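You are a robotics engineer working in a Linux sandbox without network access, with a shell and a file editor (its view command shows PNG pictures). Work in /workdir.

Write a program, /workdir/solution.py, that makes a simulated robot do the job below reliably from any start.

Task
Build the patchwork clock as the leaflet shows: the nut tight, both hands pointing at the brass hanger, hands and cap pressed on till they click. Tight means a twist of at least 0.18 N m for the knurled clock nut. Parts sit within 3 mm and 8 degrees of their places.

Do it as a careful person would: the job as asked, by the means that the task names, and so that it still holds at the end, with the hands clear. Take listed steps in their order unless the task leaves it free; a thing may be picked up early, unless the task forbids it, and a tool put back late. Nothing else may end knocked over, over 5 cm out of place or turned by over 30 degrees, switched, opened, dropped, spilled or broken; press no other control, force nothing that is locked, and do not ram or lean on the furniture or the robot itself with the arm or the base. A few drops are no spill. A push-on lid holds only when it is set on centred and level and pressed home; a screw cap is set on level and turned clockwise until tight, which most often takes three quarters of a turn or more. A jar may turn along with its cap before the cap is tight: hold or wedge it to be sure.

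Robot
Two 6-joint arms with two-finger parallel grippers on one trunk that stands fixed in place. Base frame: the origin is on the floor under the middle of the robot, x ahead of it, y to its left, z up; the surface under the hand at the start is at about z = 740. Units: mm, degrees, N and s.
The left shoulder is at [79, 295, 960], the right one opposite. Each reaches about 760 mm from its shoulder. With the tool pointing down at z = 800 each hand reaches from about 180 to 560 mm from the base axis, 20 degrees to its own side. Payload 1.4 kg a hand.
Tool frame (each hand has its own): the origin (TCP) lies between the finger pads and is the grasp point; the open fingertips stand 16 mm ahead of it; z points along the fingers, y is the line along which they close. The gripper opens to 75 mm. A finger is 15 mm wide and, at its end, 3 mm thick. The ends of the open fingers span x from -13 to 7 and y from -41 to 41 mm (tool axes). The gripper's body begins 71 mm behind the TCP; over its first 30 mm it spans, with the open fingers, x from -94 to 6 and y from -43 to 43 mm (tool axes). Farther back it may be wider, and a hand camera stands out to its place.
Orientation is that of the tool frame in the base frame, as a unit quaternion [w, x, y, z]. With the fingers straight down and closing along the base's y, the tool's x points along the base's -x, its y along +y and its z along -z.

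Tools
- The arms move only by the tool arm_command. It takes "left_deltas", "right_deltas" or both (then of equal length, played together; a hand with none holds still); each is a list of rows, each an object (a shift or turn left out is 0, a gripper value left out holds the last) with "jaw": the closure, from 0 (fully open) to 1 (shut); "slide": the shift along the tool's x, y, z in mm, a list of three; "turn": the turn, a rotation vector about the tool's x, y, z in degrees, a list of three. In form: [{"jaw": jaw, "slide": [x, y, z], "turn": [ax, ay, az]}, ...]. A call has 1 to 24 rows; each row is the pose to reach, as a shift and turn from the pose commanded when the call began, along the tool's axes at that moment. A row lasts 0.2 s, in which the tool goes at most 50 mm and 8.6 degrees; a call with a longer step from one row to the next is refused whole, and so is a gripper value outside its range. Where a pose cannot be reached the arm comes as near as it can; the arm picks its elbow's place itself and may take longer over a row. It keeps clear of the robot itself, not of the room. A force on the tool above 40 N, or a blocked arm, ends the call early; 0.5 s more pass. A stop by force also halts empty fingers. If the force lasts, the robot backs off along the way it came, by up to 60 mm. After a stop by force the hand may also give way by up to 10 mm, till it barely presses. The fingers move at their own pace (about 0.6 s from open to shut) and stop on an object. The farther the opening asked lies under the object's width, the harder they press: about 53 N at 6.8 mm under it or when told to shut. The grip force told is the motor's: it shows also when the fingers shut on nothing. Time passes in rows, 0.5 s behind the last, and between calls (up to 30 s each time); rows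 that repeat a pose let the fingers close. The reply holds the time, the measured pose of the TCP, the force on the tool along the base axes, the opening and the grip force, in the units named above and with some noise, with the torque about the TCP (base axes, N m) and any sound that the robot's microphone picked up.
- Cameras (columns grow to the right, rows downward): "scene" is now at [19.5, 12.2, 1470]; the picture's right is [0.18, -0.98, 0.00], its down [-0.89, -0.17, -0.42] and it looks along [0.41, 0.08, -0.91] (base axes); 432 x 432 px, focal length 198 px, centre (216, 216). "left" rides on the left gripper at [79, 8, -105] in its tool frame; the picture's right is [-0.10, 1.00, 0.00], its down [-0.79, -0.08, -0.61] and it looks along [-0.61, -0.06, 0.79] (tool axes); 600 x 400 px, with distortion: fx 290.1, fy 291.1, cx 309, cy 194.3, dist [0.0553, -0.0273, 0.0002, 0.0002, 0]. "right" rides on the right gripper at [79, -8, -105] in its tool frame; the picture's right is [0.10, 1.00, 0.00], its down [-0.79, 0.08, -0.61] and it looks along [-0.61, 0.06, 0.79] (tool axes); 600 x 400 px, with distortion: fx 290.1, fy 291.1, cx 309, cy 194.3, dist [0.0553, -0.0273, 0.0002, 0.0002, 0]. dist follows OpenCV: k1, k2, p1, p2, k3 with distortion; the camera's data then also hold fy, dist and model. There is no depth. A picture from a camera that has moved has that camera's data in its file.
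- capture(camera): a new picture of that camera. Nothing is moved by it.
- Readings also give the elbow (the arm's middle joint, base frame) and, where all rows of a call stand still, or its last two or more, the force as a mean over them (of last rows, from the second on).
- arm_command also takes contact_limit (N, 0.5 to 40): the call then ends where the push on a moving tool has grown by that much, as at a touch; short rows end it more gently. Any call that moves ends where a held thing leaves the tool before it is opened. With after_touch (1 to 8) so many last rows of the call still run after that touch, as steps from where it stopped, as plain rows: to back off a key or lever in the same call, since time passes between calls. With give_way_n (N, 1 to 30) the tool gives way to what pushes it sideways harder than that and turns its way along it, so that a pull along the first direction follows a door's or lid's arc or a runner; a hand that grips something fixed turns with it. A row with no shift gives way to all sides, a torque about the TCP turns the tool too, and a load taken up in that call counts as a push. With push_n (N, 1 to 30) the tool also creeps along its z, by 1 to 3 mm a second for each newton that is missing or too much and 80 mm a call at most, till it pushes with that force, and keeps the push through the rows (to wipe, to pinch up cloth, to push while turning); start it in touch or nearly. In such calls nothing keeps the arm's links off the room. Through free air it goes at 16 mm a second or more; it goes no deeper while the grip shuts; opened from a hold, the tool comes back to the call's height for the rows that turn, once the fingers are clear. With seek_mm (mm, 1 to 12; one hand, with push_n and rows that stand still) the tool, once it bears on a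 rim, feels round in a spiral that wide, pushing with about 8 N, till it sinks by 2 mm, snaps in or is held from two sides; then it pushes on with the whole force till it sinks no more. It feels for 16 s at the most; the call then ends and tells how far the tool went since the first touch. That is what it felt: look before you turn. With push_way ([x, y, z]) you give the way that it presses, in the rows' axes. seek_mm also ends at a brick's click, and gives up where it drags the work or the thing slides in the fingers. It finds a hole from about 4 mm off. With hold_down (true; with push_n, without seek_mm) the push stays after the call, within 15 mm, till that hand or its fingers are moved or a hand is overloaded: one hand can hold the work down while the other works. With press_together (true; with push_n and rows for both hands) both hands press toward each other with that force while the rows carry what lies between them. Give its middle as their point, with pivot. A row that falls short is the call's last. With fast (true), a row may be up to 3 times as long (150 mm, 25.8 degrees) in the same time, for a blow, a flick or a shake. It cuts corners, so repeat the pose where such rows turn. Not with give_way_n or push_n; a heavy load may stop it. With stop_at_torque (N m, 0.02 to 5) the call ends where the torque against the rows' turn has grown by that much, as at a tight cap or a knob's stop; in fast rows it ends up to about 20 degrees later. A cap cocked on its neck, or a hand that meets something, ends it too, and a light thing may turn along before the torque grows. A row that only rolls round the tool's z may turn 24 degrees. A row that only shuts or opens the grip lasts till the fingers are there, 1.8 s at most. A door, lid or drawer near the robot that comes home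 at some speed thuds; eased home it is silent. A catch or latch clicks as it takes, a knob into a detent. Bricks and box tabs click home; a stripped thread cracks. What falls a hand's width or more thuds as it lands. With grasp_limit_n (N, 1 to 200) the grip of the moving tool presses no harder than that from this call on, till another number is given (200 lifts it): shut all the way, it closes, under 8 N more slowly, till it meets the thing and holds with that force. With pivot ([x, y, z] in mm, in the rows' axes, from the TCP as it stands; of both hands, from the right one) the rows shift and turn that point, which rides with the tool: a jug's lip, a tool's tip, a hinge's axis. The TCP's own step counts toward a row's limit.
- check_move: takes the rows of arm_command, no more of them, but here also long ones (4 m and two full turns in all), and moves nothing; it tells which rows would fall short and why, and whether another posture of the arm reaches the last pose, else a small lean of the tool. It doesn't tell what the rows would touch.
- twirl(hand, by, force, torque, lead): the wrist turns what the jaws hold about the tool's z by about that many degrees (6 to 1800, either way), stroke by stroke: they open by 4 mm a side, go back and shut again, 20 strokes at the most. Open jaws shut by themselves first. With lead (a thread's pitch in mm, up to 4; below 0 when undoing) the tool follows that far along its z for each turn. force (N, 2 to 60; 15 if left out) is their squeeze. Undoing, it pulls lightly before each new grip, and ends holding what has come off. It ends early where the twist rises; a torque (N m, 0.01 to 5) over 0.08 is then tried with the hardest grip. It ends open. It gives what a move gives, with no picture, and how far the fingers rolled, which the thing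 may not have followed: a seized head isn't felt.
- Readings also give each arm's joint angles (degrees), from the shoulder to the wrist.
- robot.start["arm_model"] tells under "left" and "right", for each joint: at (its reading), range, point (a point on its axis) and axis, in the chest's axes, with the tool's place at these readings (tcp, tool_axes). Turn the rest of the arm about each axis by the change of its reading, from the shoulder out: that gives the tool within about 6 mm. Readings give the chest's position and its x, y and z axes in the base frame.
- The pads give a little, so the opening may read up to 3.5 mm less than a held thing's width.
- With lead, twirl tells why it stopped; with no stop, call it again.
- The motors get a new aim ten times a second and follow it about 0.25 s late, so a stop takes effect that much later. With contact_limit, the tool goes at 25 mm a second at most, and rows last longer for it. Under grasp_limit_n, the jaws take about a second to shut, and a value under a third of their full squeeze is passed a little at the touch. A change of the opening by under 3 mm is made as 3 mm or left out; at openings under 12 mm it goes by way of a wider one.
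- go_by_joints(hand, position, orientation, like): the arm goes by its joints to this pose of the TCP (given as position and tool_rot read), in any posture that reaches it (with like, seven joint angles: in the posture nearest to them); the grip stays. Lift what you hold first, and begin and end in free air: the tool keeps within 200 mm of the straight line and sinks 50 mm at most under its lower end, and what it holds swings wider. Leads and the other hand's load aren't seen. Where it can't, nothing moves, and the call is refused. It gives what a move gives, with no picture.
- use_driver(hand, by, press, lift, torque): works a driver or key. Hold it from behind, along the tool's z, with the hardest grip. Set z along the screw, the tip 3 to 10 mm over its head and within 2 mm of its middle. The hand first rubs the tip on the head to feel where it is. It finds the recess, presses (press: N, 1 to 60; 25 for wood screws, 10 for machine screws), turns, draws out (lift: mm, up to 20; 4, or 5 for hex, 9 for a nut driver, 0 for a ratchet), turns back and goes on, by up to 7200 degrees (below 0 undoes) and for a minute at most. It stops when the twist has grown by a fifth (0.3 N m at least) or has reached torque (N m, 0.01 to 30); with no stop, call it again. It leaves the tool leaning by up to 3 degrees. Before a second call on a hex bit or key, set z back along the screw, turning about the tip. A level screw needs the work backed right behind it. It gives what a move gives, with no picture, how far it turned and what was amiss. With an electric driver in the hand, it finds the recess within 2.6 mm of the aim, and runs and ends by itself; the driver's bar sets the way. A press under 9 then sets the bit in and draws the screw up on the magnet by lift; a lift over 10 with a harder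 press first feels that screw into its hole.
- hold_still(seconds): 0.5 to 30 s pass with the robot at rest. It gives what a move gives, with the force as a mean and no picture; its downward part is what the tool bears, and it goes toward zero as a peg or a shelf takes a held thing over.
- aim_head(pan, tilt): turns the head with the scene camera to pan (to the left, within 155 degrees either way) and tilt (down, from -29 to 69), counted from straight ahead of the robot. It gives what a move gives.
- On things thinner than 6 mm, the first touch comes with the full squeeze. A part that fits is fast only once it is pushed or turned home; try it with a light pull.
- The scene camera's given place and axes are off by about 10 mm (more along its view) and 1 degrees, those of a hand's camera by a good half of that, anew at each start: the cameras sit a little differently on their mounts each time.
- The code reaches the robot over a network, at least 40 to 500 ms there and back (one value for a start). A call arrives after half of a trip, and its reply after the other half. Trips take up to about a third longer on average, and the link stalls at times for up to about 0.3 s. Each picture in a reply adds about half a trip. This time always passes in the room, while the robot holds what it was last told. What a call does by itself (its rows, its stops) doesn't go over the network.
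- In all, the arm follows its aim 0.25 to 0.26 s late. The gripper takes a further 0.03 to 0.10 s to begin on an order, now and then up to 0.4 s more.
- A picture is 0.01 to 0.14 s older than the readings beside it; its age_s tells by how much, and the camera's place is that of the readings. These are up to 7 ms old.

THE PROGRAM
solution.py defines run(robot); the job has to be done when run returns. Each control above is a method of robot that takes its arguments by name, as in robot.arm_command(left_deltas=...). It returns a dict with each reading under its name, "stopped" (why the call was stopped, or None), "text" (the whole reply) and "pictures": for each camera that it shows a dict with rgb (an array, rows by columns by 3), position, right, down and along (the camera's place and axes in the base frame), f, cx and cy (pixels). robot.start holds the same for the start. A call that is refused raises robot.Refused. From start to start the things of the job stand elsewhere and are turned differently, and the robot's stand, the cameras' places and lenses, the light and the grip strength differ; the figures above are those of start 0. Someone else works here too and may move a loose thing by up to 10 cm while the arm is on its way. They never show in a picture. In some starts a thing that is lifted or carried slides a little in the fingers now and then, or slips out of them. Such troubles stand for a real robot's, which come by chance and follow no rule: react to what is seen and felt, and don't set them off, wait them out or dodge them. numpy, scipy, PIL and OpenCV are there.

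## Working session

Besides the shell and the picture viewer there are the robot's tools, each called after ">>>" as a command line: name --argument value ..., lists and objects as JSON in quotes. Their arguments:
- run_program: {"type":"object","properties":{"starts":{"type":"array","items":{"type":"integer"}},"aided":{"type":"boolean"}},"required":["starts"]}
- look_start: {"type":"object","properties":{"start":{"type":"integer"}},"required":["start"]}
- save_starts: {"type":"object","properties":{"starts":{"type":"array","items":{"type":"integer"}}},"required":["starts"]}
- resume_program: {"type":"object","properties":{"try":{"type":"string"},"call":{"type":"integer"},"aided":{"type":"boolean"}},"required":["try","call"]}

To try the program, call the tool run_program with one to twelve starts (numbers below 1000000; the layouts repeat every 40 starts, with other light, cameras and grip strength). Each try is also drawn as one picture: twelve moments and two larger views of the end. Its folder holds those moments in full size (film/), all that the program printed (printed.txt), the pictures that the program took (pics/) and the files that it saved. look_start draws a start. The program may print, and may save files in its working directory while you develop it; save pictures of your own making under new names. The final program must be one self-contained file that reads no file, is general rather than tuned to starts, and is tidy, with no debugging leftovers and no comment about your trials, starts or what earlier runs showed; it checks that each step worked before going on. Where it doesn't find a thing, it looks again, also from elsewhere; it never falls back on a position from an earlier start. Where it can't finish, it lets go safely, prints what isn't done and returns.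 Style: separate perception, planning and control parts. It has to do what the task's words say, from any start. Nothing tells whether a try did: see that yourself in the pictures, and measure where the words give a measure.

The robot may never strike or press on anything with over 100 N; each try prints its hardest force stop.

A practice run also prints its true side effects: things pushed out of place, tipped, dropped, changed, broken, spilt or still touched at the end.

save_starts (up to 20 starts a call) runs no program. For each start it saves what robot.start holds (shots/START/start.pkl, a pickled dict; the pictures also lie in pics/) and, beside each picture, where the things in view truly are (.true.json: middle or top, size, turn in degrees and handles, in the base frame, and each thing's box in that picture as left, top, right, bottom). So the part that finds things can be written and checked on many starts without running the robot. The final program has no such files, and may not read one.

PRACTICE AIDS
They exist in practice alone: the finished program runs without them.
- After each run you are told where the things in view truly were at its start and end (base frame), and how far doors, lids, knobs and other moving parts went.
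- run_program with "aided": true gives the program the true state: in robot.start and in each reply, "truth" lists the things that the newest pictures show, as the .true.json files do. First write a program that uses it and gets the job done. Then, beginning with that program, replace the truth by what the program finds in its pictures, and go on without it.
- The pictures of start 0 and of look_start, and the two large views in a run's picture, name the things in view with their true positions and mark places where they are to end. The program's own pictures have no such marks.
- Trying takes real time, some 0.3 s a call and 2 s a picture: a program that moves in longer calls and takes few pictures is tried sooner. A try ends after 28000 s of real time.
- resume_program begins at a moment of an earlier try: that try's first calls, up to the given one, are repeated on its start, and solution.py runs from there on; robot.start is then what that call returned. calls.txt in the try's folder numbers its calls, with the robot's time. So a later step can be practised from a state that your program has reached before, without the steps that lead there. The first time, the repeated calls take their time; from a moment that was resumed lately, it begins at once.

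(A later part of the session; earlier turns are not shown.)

View /workdir/tmp/a.png

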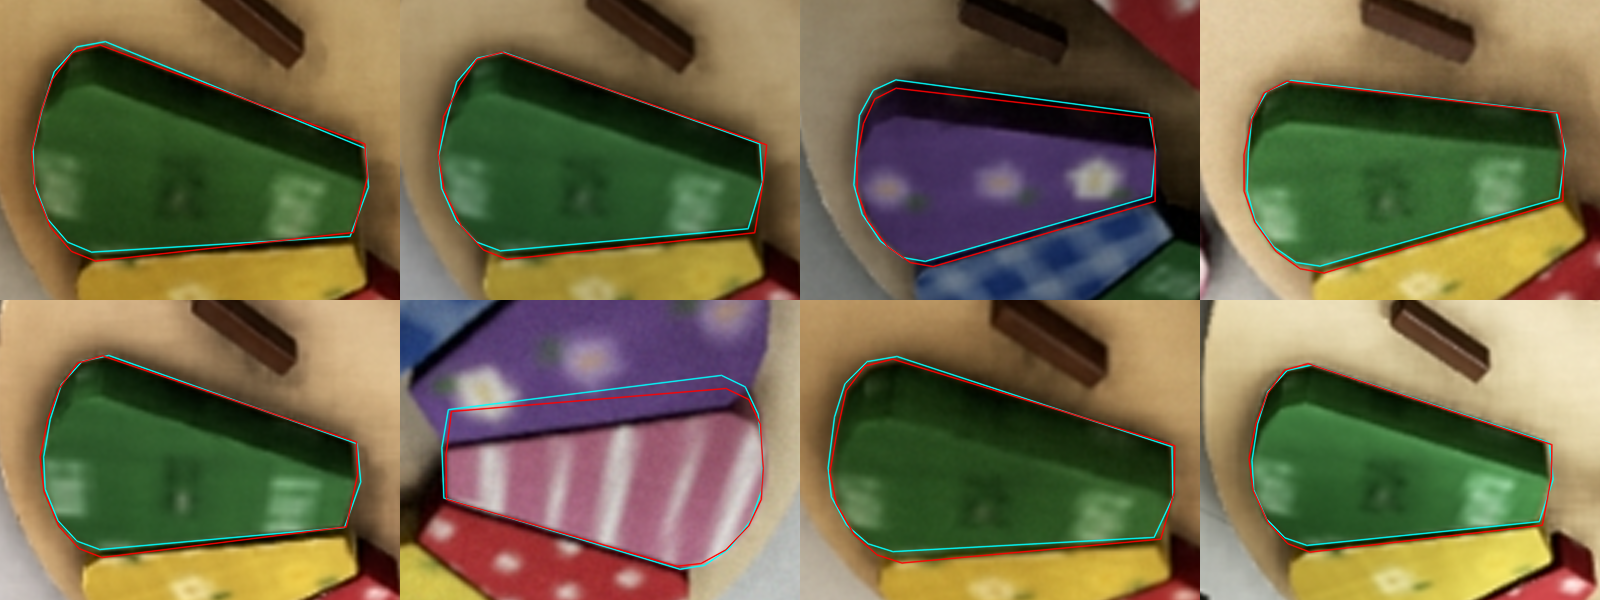

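```bash
cd /workdir; ls; wc -l src/*.py; cat src/a_geometry.py src/b_shapes.py
```

```text
an1.py
an2.py
an3.py
an4.py
an5.py
an6.py
base0.py
base1.py
build.py
cal0.py
ctl0.py
dev.py
ed.py
fails.py
fing0.py
fing1.py
fitplate.py
harness.py
hooks.py
kin0.py
lg
main1.py
main2.py
main3.py
main4.py
main_all.py
mont.py
pics
probe.py
reach.py
runs
sf.py
shapefit.py
shots
show.py
solution.py
src
start0
t1.py
t10.py
t11.py
t12.py
t13.py
t14.py
t15.py
t16.py
t2.py
t3.py
t4.py
t5.py
t6.py
t7.py
t8.py
t9.py
tb2.py
tb3.py
tbench.py
tcal.py
tlag.py
tmp
tpl.py
tplate.py
tplmove.py
tseat.py
tseat2.py
ttrace.py
util.py
vis0.py
zoom.py
   194 src/a_geometry.py
   115 src/b_shapes.py
   582 src/c_perception.py
   495 src/d_planning.py
   269 src/e_control.py
   649 src/f_task.py
  2304 total
import itertools

import cv2
import numpy as np
from scipy.optimize import least_squares

# ======================================================================== geometry

UP = np.array([0.0, 0.0, 1.0])
TOOL_DOWN = np.diag([-1.0, 1.0, -1.0])


def rot_x(deg):
    c, s = np.cos(np.radians(deg)), np.sin(np.radians(deg))
    return np.array([[1, 0, 0], [0, c, -s], [0, s, c]])


def rot_y(deg):
    c, s = np.cos(np.radians(deg)), np.sin(np.radians(deg))
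    return np.array([[c, 0, s], [0, 1, 0], [-s, 0, c]])


def rot_z(deg):
    c, s = np.cos(np.radians(deg)), np.sin(np.radians(deg))
    return np.array([[c, -s, 0], [s, c, 0], [0, 0, 1]])


def from_rotvec(deg):
    return cv2.Rodrigues(np.radians(np.asarray(deg, float)))[0]


def to_rotvec(R):
    axis = np.array([R[2, 1] - R[1, 2], R[0, 2] - R[2, 0], R[1, 0] - R[0, 1]]) / 2
    sine, cosine = np.linalg.norm(axis), (np.trace(R) - 1) / 2
    if sine < 1e-4 and cosine < 0:
        return np.degrees(cv2.Rodrigues(R)[0].ravel())
    return axis * np.degrees(np.arctan2(sine, cosine)) / max(sine, 1e-12)


def from_quaternion(quat):
    w, *v = np.asarray(quat, float) / np.linalg.norm(quat)
    K = np.array([[0, -v[2], v[1]], [v[2], 0, -v[0]], [-v[1], v[0], 0]])
    return np.eye(3) + 2 * w * K + 2 * K @ K


def to_quaternion(R):
    turn = np.radians(to_rotvec(R))
    angle = np.linalg.norm(turn)
    return [float(np.cos(angle / 2)), *map(float, turn * np.sin(angle / 2) / max(angle, 1e-12))]


def nearest_rotation(M):
    u, _, v = np.linalg.svd(M)
    return u @ v


def wrap(deg):
    return (deg + 180.0) % 360.0 - 180.0


def bearing(v):
    return float(np.degrees(np.arctan2(v[1], v[0])))


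def flat_distance(a, b):
    return float(np.hypot(a[0] - b[0], a[1] - b[1]))


class Pose:
    """A rigid frame: origin p (mm) and axes R (columns) in its parent frame."""

    def __init__(self, p=(0, 0, 0), R=None):
        self.p = np.array(p, float)
        self.R = np.eye(3) if R is None else R

    def __matmul__(self, other):
        return Pose(self.p + self.R @ other.p, self.R @ other.R)

    def __call__(self, points):
        return np.asarray(points, float) @ self.R.T + self.p

    def inverse(self):
        return Pose(-self.R.T @ self.p, self.R.T)

    def shifted(self, offset):
        return Pose(self.p + offset, self.R)

    def raised(self, height):
        return self.shifted(UP * height)

    def nudged(self, step):
        """Shifted by step[:3] and turned about its own origin by step[3:], in the parent's axes."""
        return Pose(self.p + step[:3], from_rotvec(step[3:]) @ self.R)

    def step_to(self, other):
        return np.r_[other.p - self.p, to_rotvec(other.R @ self.R.T)]

    @property
    def yaw(self):
        return bearing(self.R[:, 0])

    @property
    def tilt(self):
        return float(np.degrees(np.arccos(np.clip(self.R[2, 2], -1, 1))))


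def level_pose(p, yaw):
    return Pose(p, rot_z(yaw))


class Kinematics:
    """Closed-form kinematics of one arm. Joints: base, shoulder, elbow, wrist pitch, wrist yaw, roll."""

    SHOULDER_OUT = 20.0
    UPPER_ARM = 264.0
    FOREARM = np.array([245.0, 0.0, 60.0])
    WRIST = 74.0
    HAND = np.array([166.3, 0.0, -44.0])
    FLANGE_TO_TOOL = np.array([[0.0, 0, 1], [0, 1, 0], [-1, 0, 0]])

    def __init__(self, side):
        self.sign = 1 if side == "right" else -1
        self.base = np.array([60.0, -300.0 * self.sign, 960.0])
        self.low = np.array([-148.0, -88, -58, -88, -88, -118])    # the elbow is kept from straightening
        self.high = np.array([148.0, 118, 85, 88, 88, 118])
        self.offsets = np.zeros(6)      # true joint angles less the readings

    def joints_from_reading(self, angles):
        s = self.sign
        return np.array([s * angles[0], angles[1], angles[3] - 90, angles[4], s * (90 - angles[5]), s * angles[6]])

    def reading_from_joints(self, q):
        s = self.sign
        return [float(v) for v in (s * q[0], q[1], 0, q[2] + 90, q[3], 90 - s * q[4], s * q[5])]

    def chain(self, q):
        """The tool's pose, and a point and the direction of each joint's axis."""
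        R1 = rot_z(q[0])
        R2 = R1 @ rot_y(q[1])
        R3 = R2 @ rot_y(q[2])
        R4 = R3 @ rot_y(q[3])
        R5 = R4 @ rot_z(q[4])
        R6 = R5 @ rot_x(q[5])
        shoulder = self.base + R1[:, 0] * self.SHOULDER_OUT
        elbow = shoulder + R2[:, 2] * self.UPPER_ARM
        pitch = elbow + R3 @ self.FOREARM
        wrist = pitch + R4[:, 0] * self.WRIST
        points = np.array([self.base, shoulder, elbow, pitch, wrist, wrist])
        axes = np.array([UP, R1[:, 1], R1[:, 1], R1[:, 1], R4[:, 2], R5[:, 0]])
        return Pose(wrist + R6 @ self.HAND, R6 @ self.FLANGE_TO_TOOL), points, axes

    def forward(self, q):
        return self.chain(q)[0]

    def jacobian(self, q, point=None):
        """Shift of a point on the tool (mm) and turn of the tool (degrees) for each degree of each joint."""
        tool, points, axes = self.chain(q)
        point = tool.p if point is None else point
        return np.vstack([np.cross(axes, point - points).T * np.pi / 180, axes.T])

    def inverse(self, tool):
        """The joints for a pose, whatever their ranges; the arm is stretched out toward a pose beyond its reach."""
        flange = tool.R @ self.FLANGE_TO_TOOL.T
        wrist = tool.p - flange @ self.HAND - self.base
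        q1 = bearing(wrist)
        M = rot_z(-q1) @ flange
        pitch = np.arctan2(-M[2, 0], M[0, 0])
        x = np.hypot(wrist[0], wrist[1]) - self.SHOULDER_OUT - self.WRIST * np.cos(pitch)
        z = wrist[2] + self.WRIST * np.sin(pitch)
        a, b = self.UPPER_ARM, np.hypot(*self.FOREARM[::2])
        span = min(max(np.hypot(x, z), 40), a + b - 0.1)
        q2 = np.arctan2(x, z) - np.arccos((a * a + span * span - b * b) / (2 * a * span))
        q3 = np.pi - np.arccos((a * a + b * b - span * span) / (2 * a * b)) - np.arctan2(*self.FOREARM[::2])
        q5, q6 = np.arcsin(min(max(M[1, 0], -1), 1)), np.arctan2(-M[1, 2], M[1, 1])
        return np.r_[q1, np.degrees([q2, q3, pitch - q2 - q3, q5, q6])]

    def margin(self, q):
        """Degrees left to the nearest end of a joint's range."""
        return float(min((q - self.offsets - self.low).min(), (self.high + self.offsets - q).min()))

    def nearest(self, tool, point):
        """Joints for a pose; where it is out of reach, the tool leans so that the point on it keeps its place."""
        q, low, high = self.inverse(tool), self.low + self.offsets + 3, self.high + self.offsets - 3
        if self.margin(q) >= 3:
            return q
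        q, weight = np.clip(q, low, high), np.array([1, 1, 1, 0.15, 0.15, 0.15])
        for _ in range(15):
            now = self.forward(q)
            error = np.r_[tool(point) - now(point), to_rotvec(tool.R @ now.R.T)] * weight
            J = self.jacobian(q, now(point)) * weight[:, None]
            pull = J.T @ error
            J[:, ((q <= low) & (pull < 0)) | ((q >= high) & (pull > 0))] = 0
            q = np.clip(q + np.clip(np.linalg.solve(J.T @ J + 0.01 * np.eye(6), J.T @ error), -8, 8), low, high)
        return q


# ======================================================================== the kit and the gripper


def prism(outline, bottom, top):
    outline = np.asarray(outline, float)
    return np.vstack([np.c_[outline, np.full(len(outline), float(z))] for z in (bottom, top)])


def mirrored(half):
    return list(half) + [(x, -y) for x, y in reversed(half) if y]


def circle(radius, corners=24):
    a = np.arange(corners) * 2 * np.pi / corners
    return radius * np.c_[np.cos(a), np.sin(a)]


def cylinder(radius, bottom, top, corners=24):
    return prism(circle(radius, corners), bottom, top)


class Kind:
    """A sort of part, as convex solids. Its frame lies in its underside, x toward a wide end or a point."""

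    def __init__(self, name, colour, solids, hole=0.0, count=1):
        self.name, self.colour, self.solids, self.hole, self.count = name, colour, solids, hole, count
        points = np.vstack(solids)
        self.height = float(points[:, 2].max())
        self.radius = float(np.hypot(points[:, 0], points[:, 1]).max())
        self.is_petal, self.is_hand = name.endswith("petal"), name.endswith("hand")
        self.is_round = not (self.is_petal or self.is_hand)
        self.depth_spread = 1.5 if self.is_petal else 0.1       # only a large outline tells how far away it is
        self.middle = np.array([0.35 * self.radius if self.is_hand else 4.0 * self.is_petal, 0, self.height / 2])

    def overturned(self, pose):
        """The pose with the same outline and the other side up."""
        return pose @ Pose(UP * (10.5 if self.is_petal else self.height), rot_x(180))

    def at(self, pose):
        return [pose(solid) for solid in self.solids]


PETAL_OUTLINE = np.array(mirrored([(-29.45, 5.8), (18.7, 18.65), (23.4, 16.9), (27.2, 11.7), (29.45, 3.8)]))
PETAL_BODY = np.vstack([prism(PETAL_OUTLINE, 0, 10.5), prism(0.4 * PETAL_OUTLINE, 11.5, 12)])
PETAL_COLOURS = ("red", "yellow", "green", "blue", "purple", "pink")
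PETALS = [Kind(colour + " petal", colour, [PETAL_BODY], count=2) for colour in PETAL_COLOURS]
HUB = cylinder(9.0, 0, 6.2)
MEDALLION = Kind("medallion", "cream", [cylinder(28.0, 0, 8, 36)], hole=5.3)
NUT = Kind("nut", "brass", [cylinder(12.6, 0, 8)], hole=5.2)
HOUR_HAND = Kind("hour hand", "black", [HUB, prism(mirrored([(7, 3.05), (35, 6), (50, 0)]), 0.6, 2)], hole=3.55)
MINUTE_HAND = Kind("minute hand", "black", [HUB, prism(mirrored([(7, 3.0), (53.3, 4), (76, 0)]), 0.6, 2)], hole=2.55)
CAP = Kind("cap", "orange", [np.vstack([cylinder(7.3, 0, 8), cylinder(3.6, 9.2, 9.5, 12)])], hole=1.5)
FASTENERS = [NUT, HOUR_HAND, MINUTE_HAND, CAP]
KINDS = [*PETALS, MEDALLION, *FASTENERS]            # in the leaflet's order

# The plate's frame lies in its face, at the shaft, with x toward the hanger.
TABLE_HEIGHT = 740.0
FACE_HEIGHT = TABLE_HEIGHT + 23.5
PLATE_RADIUS = 94.0
PLATE_DISC = np.vstack([cylinder(PLATE_RADIUS, -6.8, -0.9, 96), cylinder(PLATE_RADIUS - 0.9, -7.7, 0, 96)])
HANGER = prism(mirrored([(90, 11), (113, 11), (118.5, 9.5), (122.5, 5.5), (124, 0)]), -5.5, -2.5)
RIB_HEIGHT = 5.4
RIBS = [prism(mirrored([(47.45, 2), (66.8, 2)]), 0, RIB_HEIGHT) @ rot_z(-30 * hour).T for hour in range(12)]
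PETAL_SEATS = [level_pose(rot_z(-30 * hour)[:, 0] * 53.5, -30 * hour) for hour in range(12)]
SHAFT_STEPS = [(1.2, 50.5), (2.25, 45.0), (3.25, 36.0), (4.9, 26.5)]        # the radius and the top of each
SHAFT = [cylinder(radius, 0, top, 12) for radius, top in SHAFT_STEPS]
SHAFT_HEIGHT = SHAFT_STEPS[0][1]
SEATS = {kind: PETAL_SEATS[hour::6] for hour, kind in enumerate(PETALS)}
SEATS.update({kind: [Pose([0, 0, height])] for kind, height in (
    (MEDALLION, 12.0), (NUT, 20.0), (HOUR_HAND, 29.0), (MINUTE_HAND, 38.0), (CAP, 45.0))})

# One finger in tool axes, y counted from its pad: the edges that the hand camera sees, and its bulk.
FINGER_EDGES = np.array([[5.64, 17.05, -34.5], [5.61, 12.05, -22.5], [5.45, 7.67, -11.6], [5.44, 2.73, 15.86],
                         [4.54, 0.34, 16.03], [-5.62, 0.28, 15.94], [-18.41, 0.25, 1.66], [-28.4, 0.92, -9.5],
                         [-49.51, 2.18, -34.5]])
FINGER_SOLIDS = [np.array([[5.5, 0, 16], [5.5, 2.8, 16], [-5.6, 0, 16], [-5.6, 2.8, 16],
                           [5.5, 0, -11.6], [5.5, 7.7, -11.6], [-30, 0, -11.6], [-30, 7.7, -11.6]]),
                 np.array([[5.5, 0, -11.6], [5.5, 7.7, -11.6], [-30, 0, -11.6], [-30, 7.7, -11.6],
                           [6, 0, -72], [6, 34, -62], [6, 34, -72], [-82, 0, -72], [-82, 24, -72]])]
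PAD_OUTLINE = np.array([[5.5, 0, -11.6], [5.5, 0, 16], [-5.6, 0, 16], [-30, 0, -11.6]])
PALM = prism(mirrored([(-94, 48), (10, 48)]), -100, -63)
CAMERA_BODY = np.array([[x, y, z] for y in (-30, 30) for x, z in ((62, -118), (96, -92), (110, -110), (76, -136))])
# What the robot keeps apart: points of the hand, each with its least distance to the platform and to the arm's foot.
HAND_SPHERES = np.array([[x, side * y, z, platform, foot] for side in (-1, 1) for x, y, z, platform, foot in (
    (95, 12, -122, 15, 62), (-6, 34, 0, 25, 64), (-1, 53, -54, 19, 81), (-85, 50, -59, 22, 84), (-42, 16, -65, 57, 116))])
KEEP_OUT_MIDDLE, KEEP_OUT_HALF_SIZE = np.array([0, 0, 823.5]), np.array([157, 427, 30.5])
PLATFORM_CORNER = np.array([168.0, 420.0, 793.5])          # of the black platform on which the arms stand
FINGERTIP = np.array([0.0, 0.0, 16.0])
FULL_OPENING = 75.0


def finger_points(points, opening):
    """The given points of a finger, for both fingers, in tool axes."""
    return [(points + [0, opening / 2, 0]) * [1, side, 1] for side in (-1, 1)]


def gripper_solids(opening):
    return [PALM] + [solid for piece in FINGER_SOLIDS for solid in finger_points(piece, opening)]


def filled(solid, steps):
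    """Points on the straight lines between all corners of a convex solid."""
    a, b = np.triu_indices(len(solid), 1)
    points = np.linspace(solid[a], solid[b], steps).reshape(-1, 3)
    return np.unique(np.round(points / 1.5), axis=0) * 1.5


FINGER_CLOUD = np.vstack([FINGER_SOLIDS[0], filled(FINGER_SOLIDS[0], 7), filled(FINGER_SOLIDS[1], 7)])
BODY_CLOUD = np.vstack([filled(PALM, 5), filled(CAMERA_BODY, 4)])


def gripper_cloud(opening):
    return np.vstack([BODY_CLOUD, *finger_points(FINGER_CLOUD, opening)])
```

```bash
cd /workdir; cat src/e_control.py
```

```text
# ======================================================================== control


class Trouble(Exception):
    """A step did not go as planned."""


class Stopped(Trouble):
    """The robot ended a move early."""


class Moved(Trouble):
    """A loose part is not where it was seen."""


class Arm:
    """One arm, driven joint by joint so that friction and springiness can be made up for."""

    FRICTION = np.array([0.4, 0.33, 0.33, 0.65, 0.7, 0.62])     # degrees by which an unloaded joint trails its command
    LINK_MASSES = np.array([1.0, 1.0, 1.2])                     # kg: upper arm, forearm and hand
    STIFFNESS = np.array([80.0, 80, 80, 10, 10, 10])            # N m per radian
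    LEAST_STEP = np.array([0.55, 0.7, 0.8, 0.65, 0.6, 0.6])     # the least by which each is sure to break loose
    PLAY = 0.12                                                 # degrees lost between a motor and its link
    BASE, SHOULDER, PITCH = TRIMMERS = [0, 1, 3]                # the joints that make the fine moves

    def __init__(self, robot, side):
        self.robot, self.side, self.kin = robot, side, Kinematics(side)
        self.note(robot.start)
        picture = robot.start["pictures"][side]
        axes = nearest_rotation(np.column_stack([picture["right"], picture["down"], picture["along"]]))
        self.mount = self.kin.forward(self.reading).inverse() @ Pose(picture["position"], axes)
        self.white = table_colour(picture["rgb"])
        self.command = self.reading.copy()
        self.in_step = False                                    # whether self.command is known to be the robot's
        self.way = np.zeros(6)                                  # the way each joint was last driven
        self.bias = np.zeros(6)                                 # command less reading where a joint is slack
        self.lag = np.zeros(6)                                  # how much more than its friction it trails in a move
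        self.step_lag = np.full(6, -0.05)                       # and in a short step
        self.sounds = ""

    def note(self, reply):
        """Takes the readings of a reply; the joint angles are refined by the finer reading of the tool's pose."""
        side, kin = self.side, self.kin
        q = kin.joints_from_reading(reply[side + "_joint angles"])
        error = kin.forward(q).step_to(Pose(reply[side + "_position"], from_quaternion(reply[side + "_tool_rot"])))
        weight = np.repeat([10.0, 20.0], 3)
        rows = np.vstack([kin.jacobian(q) * weight[:, None], 25 * np.eye(6)])
        self.reading = q + np.linalg.lstsq(rows, np.r_[error * weight, np.zeros(6)], rcond=None)[0]
        self.opening = float(np.clip(reply[side + "_grip_width"], 0, FULL_OPENING))
        self.force = np.array(reply.get(side + "_mean force", reply[side + "_wrist_force"]))
        self.torque = np.array(reply[side + "_ft_torque"])

    @property
    def q(self):
        return self.reading + self.kin.offsets

    @property
    def tool(self):
        return self.kin.forward(self.q)

    @property
    def slack(self):
        """The command under which no joint pushes either way."""
        return self.reading + self.bias

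    @property
    def twist_felt(self):
        """The clockwise twist (N m) beyond the last joint's friction: the lesser of two ways to reckon it."""
        spring = np.radians(self.command - self.slack)[5] * self.STIFFNESS[5]
        return min(spring, self.torque[2]) - np.radians(self.FRICTION[5]) * self.STIFFNESS[5]

    def friction(self, q=None):
        """Degrees by which each joint trails its command; the shoulder and the elbow the more, the more they bear."""
        tool, points, axes = self.kin.chain(self.q if q is None else q)
        middles = (points[[1, 2, 4]] + [points[2], points[3], tool.p]) / 2
        moments = [self.LINK_MASSES[j - 1:] @ np.cross(axes[j], middles[j - 1:] - points[j])[:, 2] for j in (1, 2)]
        return self.FRICTION + np.r_[0, 0.0012 * np.abs(moments), 0, 0, 0]

    def look(self):
        picture = self.robot.capture(camera=self.side)["pictures"][self.side]
        return View(picture, self.reading, self.tool, self.mount, self.opening, self.white)

    @staticmethod
    def row(change):
        return {"slide": change.p.tolist(), "turn": to_rotvec(change.R).tolist()}

    def send(self, commands, jaw=None, **options):
        """Plays joint commands as rows of tool poses."""
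        kin, rows, last = self.kin, [], self.command
        for command in np.clip(commands, kin.low - [0, 0, 6, 1, 1, 1], kin.high + 1):
            step = kin.forward(last).step_to(kin.forward(command))
            count = int(max(np.linalg.norm(step[:3]) / 42, np.linalg.norm(step[3:]) / 7.5,
                            (abs(command - last) / [8, 8, 8, 6, 6, 8]).max())) + 1
            rows += list(np.linspace(last, command, count + 1)[1:])
            last = command
        for first in range(0, len(rows), 24):
            origin = kin.forward(self.command).inverse()
            deltas = [self.row(origin @ kin.forward(row)) for row in rows[first:first + 24]]
            if jaw is not None:
                deltas[0]["jaw"] = float(jaw)
            reply = self.robot.arm_command(**{self.side + "_deltas": deltas}, **options)
            self.note(reply)
            self.sounds += reply["text"]
            self.command = rows[first:first + 24][-1]
            if reply["stopped"]:
                self.command, self.way, self.in_step = self.slack, np.zeros(6), False
                raise Stopped(f"the {self.side} arm stopped: {reply['stopped']}")

    def can_reach(self, tools, opening):
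        """Asks the robot whether its body leaves the way clear to these poses, coming from farther out."""
        origin = self.kin.forward(self.command).inverse()
        way = [Pose([340, tools[0].p[1], 900], tools[0].R), *tools]
        rows = [self.row(origin @ self.kin.forward(self.kin.inverse(tool) - self.kin.offsets)) for tool in way]
        rows[0]["jaw"] = 1 - opening / FULL_OPENING
        return "robot's body" not in self.robot.check_move(**{self.side + "_deltas": rows})["text"]

    def get_in_step(self):
        """Gives the arm an absolute command for where it stands, so that its command is known again."""
        command = np.clip(self.slack, self.kin.low + 1, self.kin.high - 1)
        pose = self.kin.forward(command)
        self.note(self.robot.go_by_joints(hand=self.side, position=pose.p.tolist(), orientation=to_quaternion(pose.R),
                                          like=self.kin.reading_from_joints(command)))
        self.command, self.way, self.in_step = command, np.zeros(6), True

    def lead(self, path):
        """Commands, a row for each joint waypoint, that lead each joint by its friction and the wrist by a row."""
        at, commands = self.reading, []
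        first = command = np.clip(self.command, self.slack - self.friction(), self.slack + self.friction())
        for q in path:
            goal = q - self.kin.offsets
            moves = abs(goal - at) > 0.08
            self.way = np.where(moves, np.sign(goal - at), self.way)
            at = np.where(moves, goal, at)
            command = np.where(moves, goal + self.bias + self.way * (self.friction(q) + self.lag), command)
            commands.append(command)
        commands = np.array([first] + commands)
        commands[:-1, 3:] = commands[1:, 3:]
        return list(commands)

    def learn(self, lag, error, gain):
        """Shares the error of each driven joint out between its bias and its lag."""
        self.bias[:] = np.clip(self.bias + gain / 2 * error, -0.5, 0.5)
        lag[:] = np.clip(lag + gain / 2 * self.way * error, -0.35, 0.35)

    def follow(self, path, rest=3, jaw=None, learning=True):
        before, commands = self.reading, self.lead(path)
        self.send(commands + commands[-1:] * rest, jaw)
        if rest >= 3 and learning:
            error = np.clip(self.command - self.slack - self.way * (self.friction() + self.lag), -0.4, 0.4)
            self.learn(self.lag, error * ((self.reading - before) * self.way > 0.5), 0.3)

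    def line(self, goal, step=5.0, free=True):
        """Takes the tool straight to a pose, by so many millimetres a row; free: whether it is sure to touch nothing."""
        start = self.tool
        change = start.step_to(goal)
        turns = self.kin.nearest(goal, FINGERTIP) - self.q
        count = int(max(np.linalg.norm(change[:3]), 4 * abs(turns[:5]).max(), abs(turns[5])) / step) + 1
        self.follow([self.kin.nearest(start.nudged(change * share), FINGERTIP)
                     for share in np.linspace(0, 1, count + 1)[1:]], learning=free)

    def relax(self):
        self.send([self.slack] * 2)
        self.way = np.zeros(6)

    def rise(self, height, rest=3):
        """Lets go of any push and goes straight up, gently at first."""
        start = self.tool
        heights = [h for h in (1, 2.5, 5, 8) if h < height] + list(np.arange(12, height, 7)) + [height]
        path = [self.kin.nearest(start.raised(h), FINGERTIP) for h in heights]
        self.relax()
        self.follow(path, rest)

    def step(self, turns, ways):
        """Turns joints a little, each arriving the given way, if need be after backing off. The rest stay slack."""
        slack, goal, friction = self.slack, self.reading + turns, self.friction()
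        run_up = np.maximum(self.LEAST_STEP - turns * ways, 0)
        backs = (run_up > 0) & (ways != 0)
        backs[self.SHOULDER] &= ways[self.SHOULDER] > 0
        away = slack - backs * ways * (np.maximum(run_up, self.LEAST_STEP) + friction + self.lag)
        there = slack + turns + ways * (friction + self.step_lag)
        self.send([away] * (2 if backs.any() else 1) + [there] * 4 + [slack + turns])
        self.way = ways
        self.learn(self.step_lag, np.clip(goal - self.reading, -0.3, 0.3) * abs(ways), 0.4)

    def trims(self, point, place):
        """The turns of the trimming joints that take a point on the tool to a place, and the shift by each degree."""
        here, turns = self.tool(point), np.zeros(6)
        rates = self.kin.jacobian(self.q, here)[:3]
        turns[self.TRIMMERS] = np.linalg.solve(rates[:, self.TRIMMERS], place - here)
        return turns, rates

    def misses(self, point, place):
        """For each joint, its share in how far a point on the tool would miss a place if the shoulder lowered it."""
        turns, rates = self.trims(point, place)
        lowering = rates[:, self.SHOULDER] / rates[2, self.SHOULDER]
        return abs(turns) * np.linalg.norm(rates - np.outer(lowering, rates[2]), axis=0)

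    def poise(self, point, place, gaps, tolerance, retreat=UP):
        """Hovers so that the shoulder alone will land a point of the tool on a place.

        gaps: the least and the greatest height over it; retreat: the way in which there is room to back off.
        """
        learnt = self.bias.copy(), self.step_lag.copy()
        for leeway in [0] * 6 + [0.3, 0.3, 0.6, 1, 1.5]:
            turns, rates = self.trims(point, place)
            drop = -rates[2, self.SHOULDER]
            gap, ways = turns[self.SHOULDER] * drop, np.zeros(6)
            if gaps[0] - leeway <= gap <= gaps[1] + leeway:
                ways = np.where(np.asarray(retreat) @ rates > 0, -1.0, 1.0)
                ways *= self.misses(point, place) > tolerance + leeway
                if not ways.any():
                    return
            else:
                turns[self.SHOULDER] -= np.mean(gaps) / drop
                ways[self.SHOULDER] = np.sign(turns[self.SHOULDER])
            self.step(turns * abs(ways), ways)
        self.bias, self.step_lag = learnt
        raise Trouble(f"something is in the way of the {self.side} hand")

    def sink(self, point, height):
        """Lowers a point on the tool to a height, or against what stops it, by the shoulder alone."""
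        here, start = self.tool(point), self.slack
        self.way = np.eye(6)[self.SHOULDER]
        start += self.way * (self.friction() + self.lag)
        goal = start + self.way * (height - here[2]) / self.kin.jacobian(self.q, here)[2, self.SHOULDER]
        self.send(list(np.linspace(start, goal, int(abs(height - here[2]) / 3) + 2)) + [goal] * 2)

    def wind_up(self, point, force, torque=(0, 0, 0), q=None):
        """By how much each joint's command must lead for a point on the tool to push (N) and twist (N m) so hard."""
        q = self.q if q is None else q
        J = self.kin.jacobian(q, self.kin.forward(q)(point))
        return np.degrees((np.degrees(J[:3].T @ force) / 1000 + J[3:].T @ torque) / self.STIFFNESS)

    def ease_to(self, goal, rows=3):
        self.send(list(np.linspace(self.command, goal, rows + 1)[1:]) + [goal] * 2)

    def drag(self, point, shift, pull):
        """Slides a point of the tool over what it rests on, pressing lightly, against a friction of so many N."""
        turns, _ = self.trims(point, self.tool(point) + shift)
        self.way = np.sign(turns)
        self.way[self.SHOULDER] = -1 if turns[self.SHOULDER] < -0.15 else 1
        turns[[self.BASE, self.PITCH]] += self.PLAY * self.way[[self.BASE, self.PITCH]]
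        spring = self.wind_up(point, pull * shift / np.linalg.norm(shift) - 2.0 * UP)
        self.ease_to(self.slack + turns + spring + self.way * (self.friction() + self.lag))

    def press(self, point, force, torque=(0, 0, 0), rows=3):
        spring = self.wind_up(point, force, torque)
        self.way = np.sign(spring) * (abs(spring) > 0.3)
        self.ease_to(self.slack + spring + np.clip(spring, -0.5, 0.5) * [0, 1, 1, 0, 0, 0], rows)

    def let_up(self, point):
        """Takes a hard push off gradually."""
        self.press(point, -3 * UP, rows=6)

    def twist(self, point, angle, push=0.0, shift=np.zeros(3), **options):
        """Turns the tool about the upright through a point on it, while that point pushes down or shifts."""
        start, axis = self.tool, Pose(self.tool(point))
        path = [self.kin.nearest(axis @ level_pose(shift * min(4 * share, 1), angle * share) @ axis.inverse() @ start, point)
                for share in np.linspace(0, 1, int(abs(angle) / 7) + 2)[1:]]
        commands = [command + self.wind_up(point, -push * UP, q=q) for command, q in zip(self.lead(path), [self.q] + path)]
        self.send(commands + commands[-1:] * 2, **options)

    def open(self, opening):
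        self.send([self.command] * 2, 1 - min(opening, FULL_OPENING) / FULL_OPENING)

    def squeeze(self, force):
        self.send([self.command] * 4, 1, grasp_limit_n=force)
```

```bash
cd /workdir; cat src/f_task.py | head -340
```

```text
# ======================================================================== the job


class Hold:
    """A part in the fingers: its pose on the tool, and how surely its height there is known."""

    def __init__(self, arm, part, grip, pose, height_spread):
        self.arm, self.part, self.kind, self.grip = arm, part, part.kind, grip
        self.pose = self.expected = pose
        self.height_spread, self.width, self.agreement = height_spread, arm.opening, 0.0

    @property
    def is_empty(self):
        return self.arm.opening < 0.55 * self.width

    @property
    def where(self):
        return self.arm.tool @ self.pose

    def tool_for(self, pose):
        return pose @ self.pose.inverse()

    def fit(self, view, behind, start, spread, reaches):
        start = view.tool @ start
        closing, up = view.tool.R[:, 1], start.R[:, 2]
        axes = nearest_rotation(np.column_stack([np.cross(closing, up), closing, up]))
        return fit_part(view, self.kind, start, spread, behind, reaches, axes)

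    def measure(self, view, behind=()):
        """Refits the part in the fingers, allowing for its having slid; behind: solids that may hide some of it."""
        spin = 0.1 if self.kind.is_round else 4
        fit = self.fit(view, behind, self.expected, [1.5, 0.6, self.height_spread, 0.7, 1.5, spin], (4, 3, 2))
        if fit.agreement < max(0.8 * self.agreement, 0.5):
            starts = [Pose([x, 0, z]) @ self.pose for x in (-5, 0, 5) for z in (0, 5)]
            slid = max((self.fit(view, behind, start, [4, 0.6, 3, 2, 8, 2 * spin], (9, 5, 3, 2)) for start in starts),
                       key=lambda f: f.agreement)
            if slid.agreement > fit.agreement + 0.1:
                fit, self.expected, self.height_spread = slid, view.tool.inverse() @ slid.pose, 1.5
        if fit.agreement < 0.35:
            raise Trouble(f"the {self.kind.name} does not show in the fingers")
        self.pose, self.agreement = view.tool.inverse() @ fit.pose, max(fit.agreement, 0.9 * self.agreement)


class Builder:
    """Builds the clock step by step, checking each step in the hand cameras' pictures."""

    NUT_PRESS = 14.0                    # N; pressed down so hard, the plate does not turn along with the nut
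    NUT_TWIST = 0.3                     # N m, well over what counts as tight
    TURNS = 9                           # the most that are spent on one part
    STROKES = 24                        # the most that are made in search of a seat's mouth

    def __init__(self, robot):
        self.arms = [Arm(robot, side) for side in ("left", "right")]
        self.scene = Scene()
        self.hold = None
        self.haven = None               # where the held part can be put back
        self.last_seen = None           # where to begin looking for a part that has gone missing

    # ---------------------------------------------------------------- moving about

    def travel(self, arm, tool, opening=None):
        load = [filled(self.hold.pose(s), 3) for s in self.hold.kind.solids] if self.hold else []
        if not arm.in_step:
            arm.get_in_step()
        jaw = None if opening is None else 1 - opening / FULL_OPENING
        arm.follow(air_path(self.scene, arm, tool, load), jaw=jaw)

    def park(self, arm):
        home = Pose([250, -380 * arm.kin.sign, 930], TOOL_DOWN)
        if np.linalg.norm(arm.tool.p - home.p) > 25:
            self.travel(arm, home, FULL_OPENING)

    def use(self, arm):
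        for other in self.arms:
            if other is not arm:
                self.park(other)

    # ---------------------------------------------------------------- finding things

    def look_at(self, arm, target, distance):
        poses = view_poses(self.scene, arm, np.array(target, float), distance, 860)
        if not poses:
            return None
        self.use(arm)
        self.travel(arm, poses[0][0], FULL_OPENING)
        return arm.look()

    def sweep(self, arm, shift=0.0):
        """Pictures of this arm's half of the table."""
        targets = [(x, 420) for x in (220, 350, 490, 660)] + [(x, 120) for x in (660, 490, 350, 220)]
        views = [self.look_at(arm, [x + shift, -arm.kin.sign * (y + shift), TABLE_HEIGHT], max(340, x - 200))
                 for x, y in targets]
        return [view for view in views if view]

    def take_stock(self):
        """Looks over the table, calibrates both arms on the plate and lists the parts."""
        scene, views = self.scene, {}
        for arm in self.arms:
            views[arm] = self.sweep(arm)
            arm.white = np.median([table_colour(view.raw) for view in views[arm]], axis=0)
            arm.mount = fit_fingers(views[arm][:3], arm.mount)
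            views[arm] = [View(v.picture, v.reading, v.tool, arm.mount, v.opening, arm.white) for v in views[arm]]
        for _ in range(3):
            if self.calibrate(views):
                break
            views = {arm: self.sweep(arm, 45) for arm in self.arms}
        else:
            raise Trouble("the plate is nowhere to be seen")
        self.list_parts([view for arm in self.arms for view in views[arm]], KINDS)
        scene.spread = np.float32([part.pose.p[:2] for part in scene.loose] + list(scene.plate(PLATE_DISC)[:, :2]))

    def calibrate(self, views):
        """Finds the plate in each arm's pictures and adds more of it; tells whether these agree on the arms' errors.

        The arm that looks first also looks last, so that it shows if the plate is moved in between.
        """
        scene, shots, sightings = self.scene, [], []
        found = [find_plate(view, [450, 0], 320) for arm in self.arms for view in views[arm]]
        if not any(found):
            return False
        scene.plate = max(filter(None, found), key=lambda fit: fit.points).pose
        for arm in self.arms[::-1]:
            poses = [pose for distance in (260, 330, 420, 500)
                     for pose in view_poses(scene, arm, scene.level_plate.p, distance, 870)[:25]]
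            shots += [(arm, tool) for tool in varied(poses, 6, lambda tool, q: q * [2, 1, 1, 1, 1.5, 0.5])]
        for arm, tool in shots + shots[2:3]:
            self.use(arm)
            self.travel(arm, tool)
            views[arm].append(arm.look())
        for arm, view in ((arm, view) for arm in self.arms for view in views[arm]):
            fit = find_plate(view, scene.plate.p, 130)
            if fit and fit.agreement > 0.6 and fit.visible > 0.5:
                hours = round(wrap(scene.plate.yaw - fit.pose.yaw) / 30)
                fit.pose = fit.pose @ level_pose([0, 0, 0], 30 * hours)
                sightings.append((arm, view, fit))
        offsets, plate, agreeing = calibrate(self.arms, sightings)
        if (len(agreeing) < len(sightings) - 1 or abs(offsets).max() > 6
                or any(sum(arm is seen_by for seen_by, _, _ in agreeing) < 4 for arm in self.arms)
                or any(view is views[self.arms[-1]][-1] for _, view, _ in set(sightings) - set(agreeing))):
            return False
        hanger = sum(hanger_votes(view, fit.pose) for _, view, fit in agreeing).argmax()
        scene.plate = plate @ Pose(R=PETAL_SEATS[hanger].R)
        for arm, found in zip(self.arms, offsets):
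            arm.kin.offsets = found
            for view in views[arm]:
                view.place(arm.kin.forward(view.reading + found), arm.mount)
        return True

    def list_parts(self, views, kinds):
        """Adds the likeliest sightings of these kinds to the loose parts, as many as are missing."""
        scene = self.scene
        for kind, pose in gather_sightings(views, kinds, scene.level_plate, scene.plate_solids()):
            if scene.missing(kind) and all(flat_distance(pose.p, part.pose.p) > 20 for part in scene.loose):
                scene.loose.append(Part(kind, pose))

    def look_around(self, target, count=3):
        """Pictures of a place from several sides."""
        for arm in sorted(self.arms, key=lambda arm: flat_distance(arm.kin.base, target)):
            poses = [pose for distance in (270, 340, 430)
                     for pose in view_poses(self.scene, arm, target, distance, 860)[:30]]
            if len(poses) > 3:
                self.use(arm)
                views = []
                for tool in varied(poses, count, lambda tool, q: tool.R @ SIGHT_LINE):
                    self.travel(arm, tool, FULL_OPENING)
                    views.append(arm.look())
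                return views
        return []

    def inspect(self, kind, place):
        """Looks closely around a place for missing parts of a kind, however they lie."""
        scene, views = self.scene, self.look_around(place)
        for pose in find_strays(views, kind, scene.alike(kind))[:scene.missing(kind)]:
            pose = right_side_up(views, kind, pose, UP if self.last_seen is None else self.last_seen.R[:, 2])
            if pose.tilt < 20 and pose(kind.middle)[2] < TABLE_HEIGHT + kind.height / 2 + 3.5:
                pose = level_pose([*pose.p[:2], TABLE_HEIGHT], pose.yaw)
            seats = [seat for seat in scene.free_seats(kind) if kind.is_petal
                     and np.linalg.norm(scene.plate(seat.p) - pose.p) < 7 and self.shows_seated(views, kind, seat)]
            if seats:
                scene.built.append((kind, seats[0]))
            else:
                scene.loose.append(Part(kind, pose))
        self.list_parts(views, [kind])

    def search(self, kind):
        """Finds the missing parts of a kind: where something was last lost, on the plate, or anywhere else."""
        scene = self.scene
        for place in (self.last_seen, scene.level_plate):
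            if scene.missing(kind) and place is not None:
                self.inspect(kind, np.array([*place.p[:2], TABLE_HEIGHT + 15]))
        self.last_seen = None
        for shift, arm in itertools.product((0, 45), self.arms):
            if scene.missing(kind):
                views = self.sweep(arm, shift)
                self.list_parts(views, [kind])
                for pose in find_strays(views, kind, scene.alike(kind))[:3]:
                    if scene.missing(kind):
                        self.inspect(kind, pose.p)
        if not any(part.kind is kind for part in scene.loose) and scene.free_seats(kind):
            raise Trouble(f"the {kind.name} is nowhere to be seen")

    def review_plate(self):
        """Finds the plate anew and strikes off the petals that no longer sit on it."""
        scene = self.scene
        for _ in range(2):
            views = self.look_around(scene.level_plate.p)
            fits = [find_plate(view, scene.plate.p, 130, scene.built) for view in views]
            if not any(fits):
                continue
            before, scene.plate = scene.plate, max(filter(None, fits), key=lambda fit: fit.points).pose
            if flat_distance(before.p, scene.plate.p) < 30:
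                scene.built = [(kind, seat) for kind, seat in scene.built
                               if not kind.is_petal or self.shows_seated(views, kind, seat)]
                return
        raise Trouble("the plate is nowhere to be seen")

    def shows_seated(self, views, kind, seat):
        for view in views:
            fit = fit_plate(view, self.scene.level_plate, [5, 5, 4, 0.5, 0.5, 1.5], self.scene.built, (), (12, 6, 3, 2))
            if fit.agreement > 0.5 and self.is_seated(view, fit.pose, kind, seat):
                return True
        return False

    def sight_part(self, arm, part):
        """Finds a part from the pose in which the arm hovers over it."""
        view, known = arm.look(), part.pose
        self.last_seen = known
        if part.on_table:
            fits = find_parts(view, part.kind, TABLE_HEIGHT, lambda p: flat_distance(p, known.p) < 130)
            fits = [fit for fit in fits if all(flat_distance(fit.pose.p, other.pose.p) > 20
                                               for other in self.scene.loose if other is not part)]
        else:
            fits = [fit_part(view, part.kind, known, [6, 6, 2, 5, 5, 6], (), (10, 6, 3, 2))]
            fits = [fit for fit in fits if fit.agreement > 0.35]
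        if not fits:
            self.scene.loose.remove(part)
            raise Moved(f"the {part.kind.name} is no longer there")
        pose = min(fits, key=lambda fit: flat_distance(fit.pose.p, known.p)).pose
        if not part.on_table:
            part.pose, change = pose, known.step_to(pose)
            if np.linalg.norm(change[:3]) > 8 or np.linalg.norm(change[3:]) > 10:
                raise Moved(f"the {part.kind.name} has moved")
            return pose
        part.pose = level_pose([*pose.p[:2], TABLE_HEIGHT], known.yaw if part.kind.is_round else pose.yaw)
        if shows_slot(view, part.kind, part.kind.overturned(pose)) > 0.5:
            part.pose = part.kind.overturned(part.pose)
            raise Moved(f"the {part.kind.name} lies upside down")
        if flat_distance(pose.p, known.p) > 15 or abs(wrap(part.pose.yaw - known.yaw)) > 8:
            raise Moved(f"the {part.kind.name} has moved")
        return Pose(pose.p, part.pose.R)

    def sight_plate(self, view, near=False):
        """Refits the plate as this arm sees it now."""
        scene = self.scene
        others = self.hold.kind.at(view.tool @ self.hold.pose) if self.hold else []
        fits = []
        if near:
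            fits.append(fit_plate(view, scene.plate, [2, 2, 1.5, 0.3, 0.3, 0.5], scene.built, others, (5, 3, 2)))
        if not fits or fits[0].agreement < 0.7:
            fits.append(fit_plate(view, scene.level_plate, [5, 5, 4, 0.5, 0.5, 1.5], scene.built, others, (12, 6, 3, 2)))
        fit = max(fits, key=lambda fit: fit.agreement)
        if fit.agreement < 0.5 or fit.points < 40:
            raise Trouble("the plate is not where it was")
        scene.plate = fit.pose

    def observe(self, near=True):
        """One picture for both the held part and the plate."""
        hold, view = self.hold, self.hold.arm.look()
        self.sight_plate(view, near)
        hold.measure(view, self.scene.screens(self.scene.plate, hold.kind, hold.where, view.camera.p))

    # ---------------------------------------------------------------- taking up and setting down

    def straddle(self, arm, kind, pose, on_part, tips):
        """Lands the open fingertips on the table, centred on a small part, and gives that part's pose."""
        for _ in range(3):
            goal = (pose @ on_part).raised(-tips)(FINGERTIP)
            arm.poise(FINGERTIP, goal, (1.0, 5.0), 0.7)
            arm.sink(FINGERTIP, goal[2] - 4)
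            view = arm.look()
            table = arm.tool(np.vstack(finger_points(PAD_OUTLINE, arm.opening)))[:, 2].min()
            start = Pose(view.on_plane(view.project(pose.p), table)[0], pose.R)
            fit = fit_part(view, kind, start, [2, 2, 0.1, 0.3, 0.3, 0.1 if kind.is_round else 2], (), (5, 3, 2))
            pose = fit.pose if fit.agreement > 0.45 else start
            miss = arm.tool.inverse()((pose @ on_part).raised(-tips)(FINGERTIP))
            if abs(miss[0]) < 1.2:
                break
        return pose

    def pick(self, part, stance):
        arm, grip, kind = stance.arm, stance.grip, part.kind
        on_part = part.pose.inverse() @ stance.tool
        self.use(arm)
        self.travel(arm, stance.hover, grip.opening)
        pose = self.sight_part(arm, part)
        tool = pose @ on_part
        away = UP - tool.R[:, 1] * tool.R[2, 1]
        rise = np.vstack(kind.at(pose))[:, 2].max() + 6 - tool(PAD_OUTLINE)[:, 2].min()
        arm.line(tool.shifted(away * max(rise, kind.height + 4)), 7)
        fit = fit_part(arm.look(), kind, pose, [3, 3, kind.depth_spread, 0.3, 0.3, 0.1 if kind.is_round else 3], (), (8, 4, 2))
        if fit.visible > 0.5:
            if fit.agreement < (0.45 if part.on_table else 0.25):
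                raise Moved(f"the {kind.name} has moved")
            pose = fit.pose
        tool = pose @ on_part
        arm.line(tool.shifted(6 * away), 3)
        self.scene.loose.remove(part)
        by_touch = part.on_table and not kind.is_petal
        if by_touch:
            pose = self.straddle(arm, kind, pose, on_part, grip.tips)
        else:
            arm.poise(FINGERTIP, tool(FINGERTIP), (-1.0, 1.0), 1.0)
        arm.squeeze(20 if kind.is_petal or kind is MEDALLION else 200)
        if not grip.span - (5 if grip.exact else 22) < arm.opening < grip.span + (2 if grip.exact else 12):
            raise Trouble(f"the fingers missed the {kind.name}")
        held = arm.tool.inverse() @ pose
        held.p[1] = on_part.inverse().p[1]
        self.hold = Hold(arm, part, grip, held, 0.25 if by_touch else 1.0)
        if fit.visible > 0.8 and part.on_table:
            self.hold.measure(arm.look())
            self.hold.expected = self.hold.pose
        arm.rise(24, 1)

    def release(self, gap=8.0):
        hold, self.hold = self.hold, None
        self.last_seen = hold.where
        hold.arm.relax()
        hold.arm.open(hold.width + gap)
        hold.arm.rise(HOVER)

    def set_down(self, pose, blindly=False):
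        """Puts the held part on the table. Unless it was seen to sit well in the fingers, it must be found anew."""
        hold, arm = self.hold, self.hold.arm
        self.travel(arm, hold.tool_for(pose.raised(24)))
        if not blindly:
            hold.measure(arm.look())
        arm.line(hold.tool_for(pose.raised(5 if blindly else 3)))
        arm.sink(hold.pose.p, pose.p[2] - 5)
```

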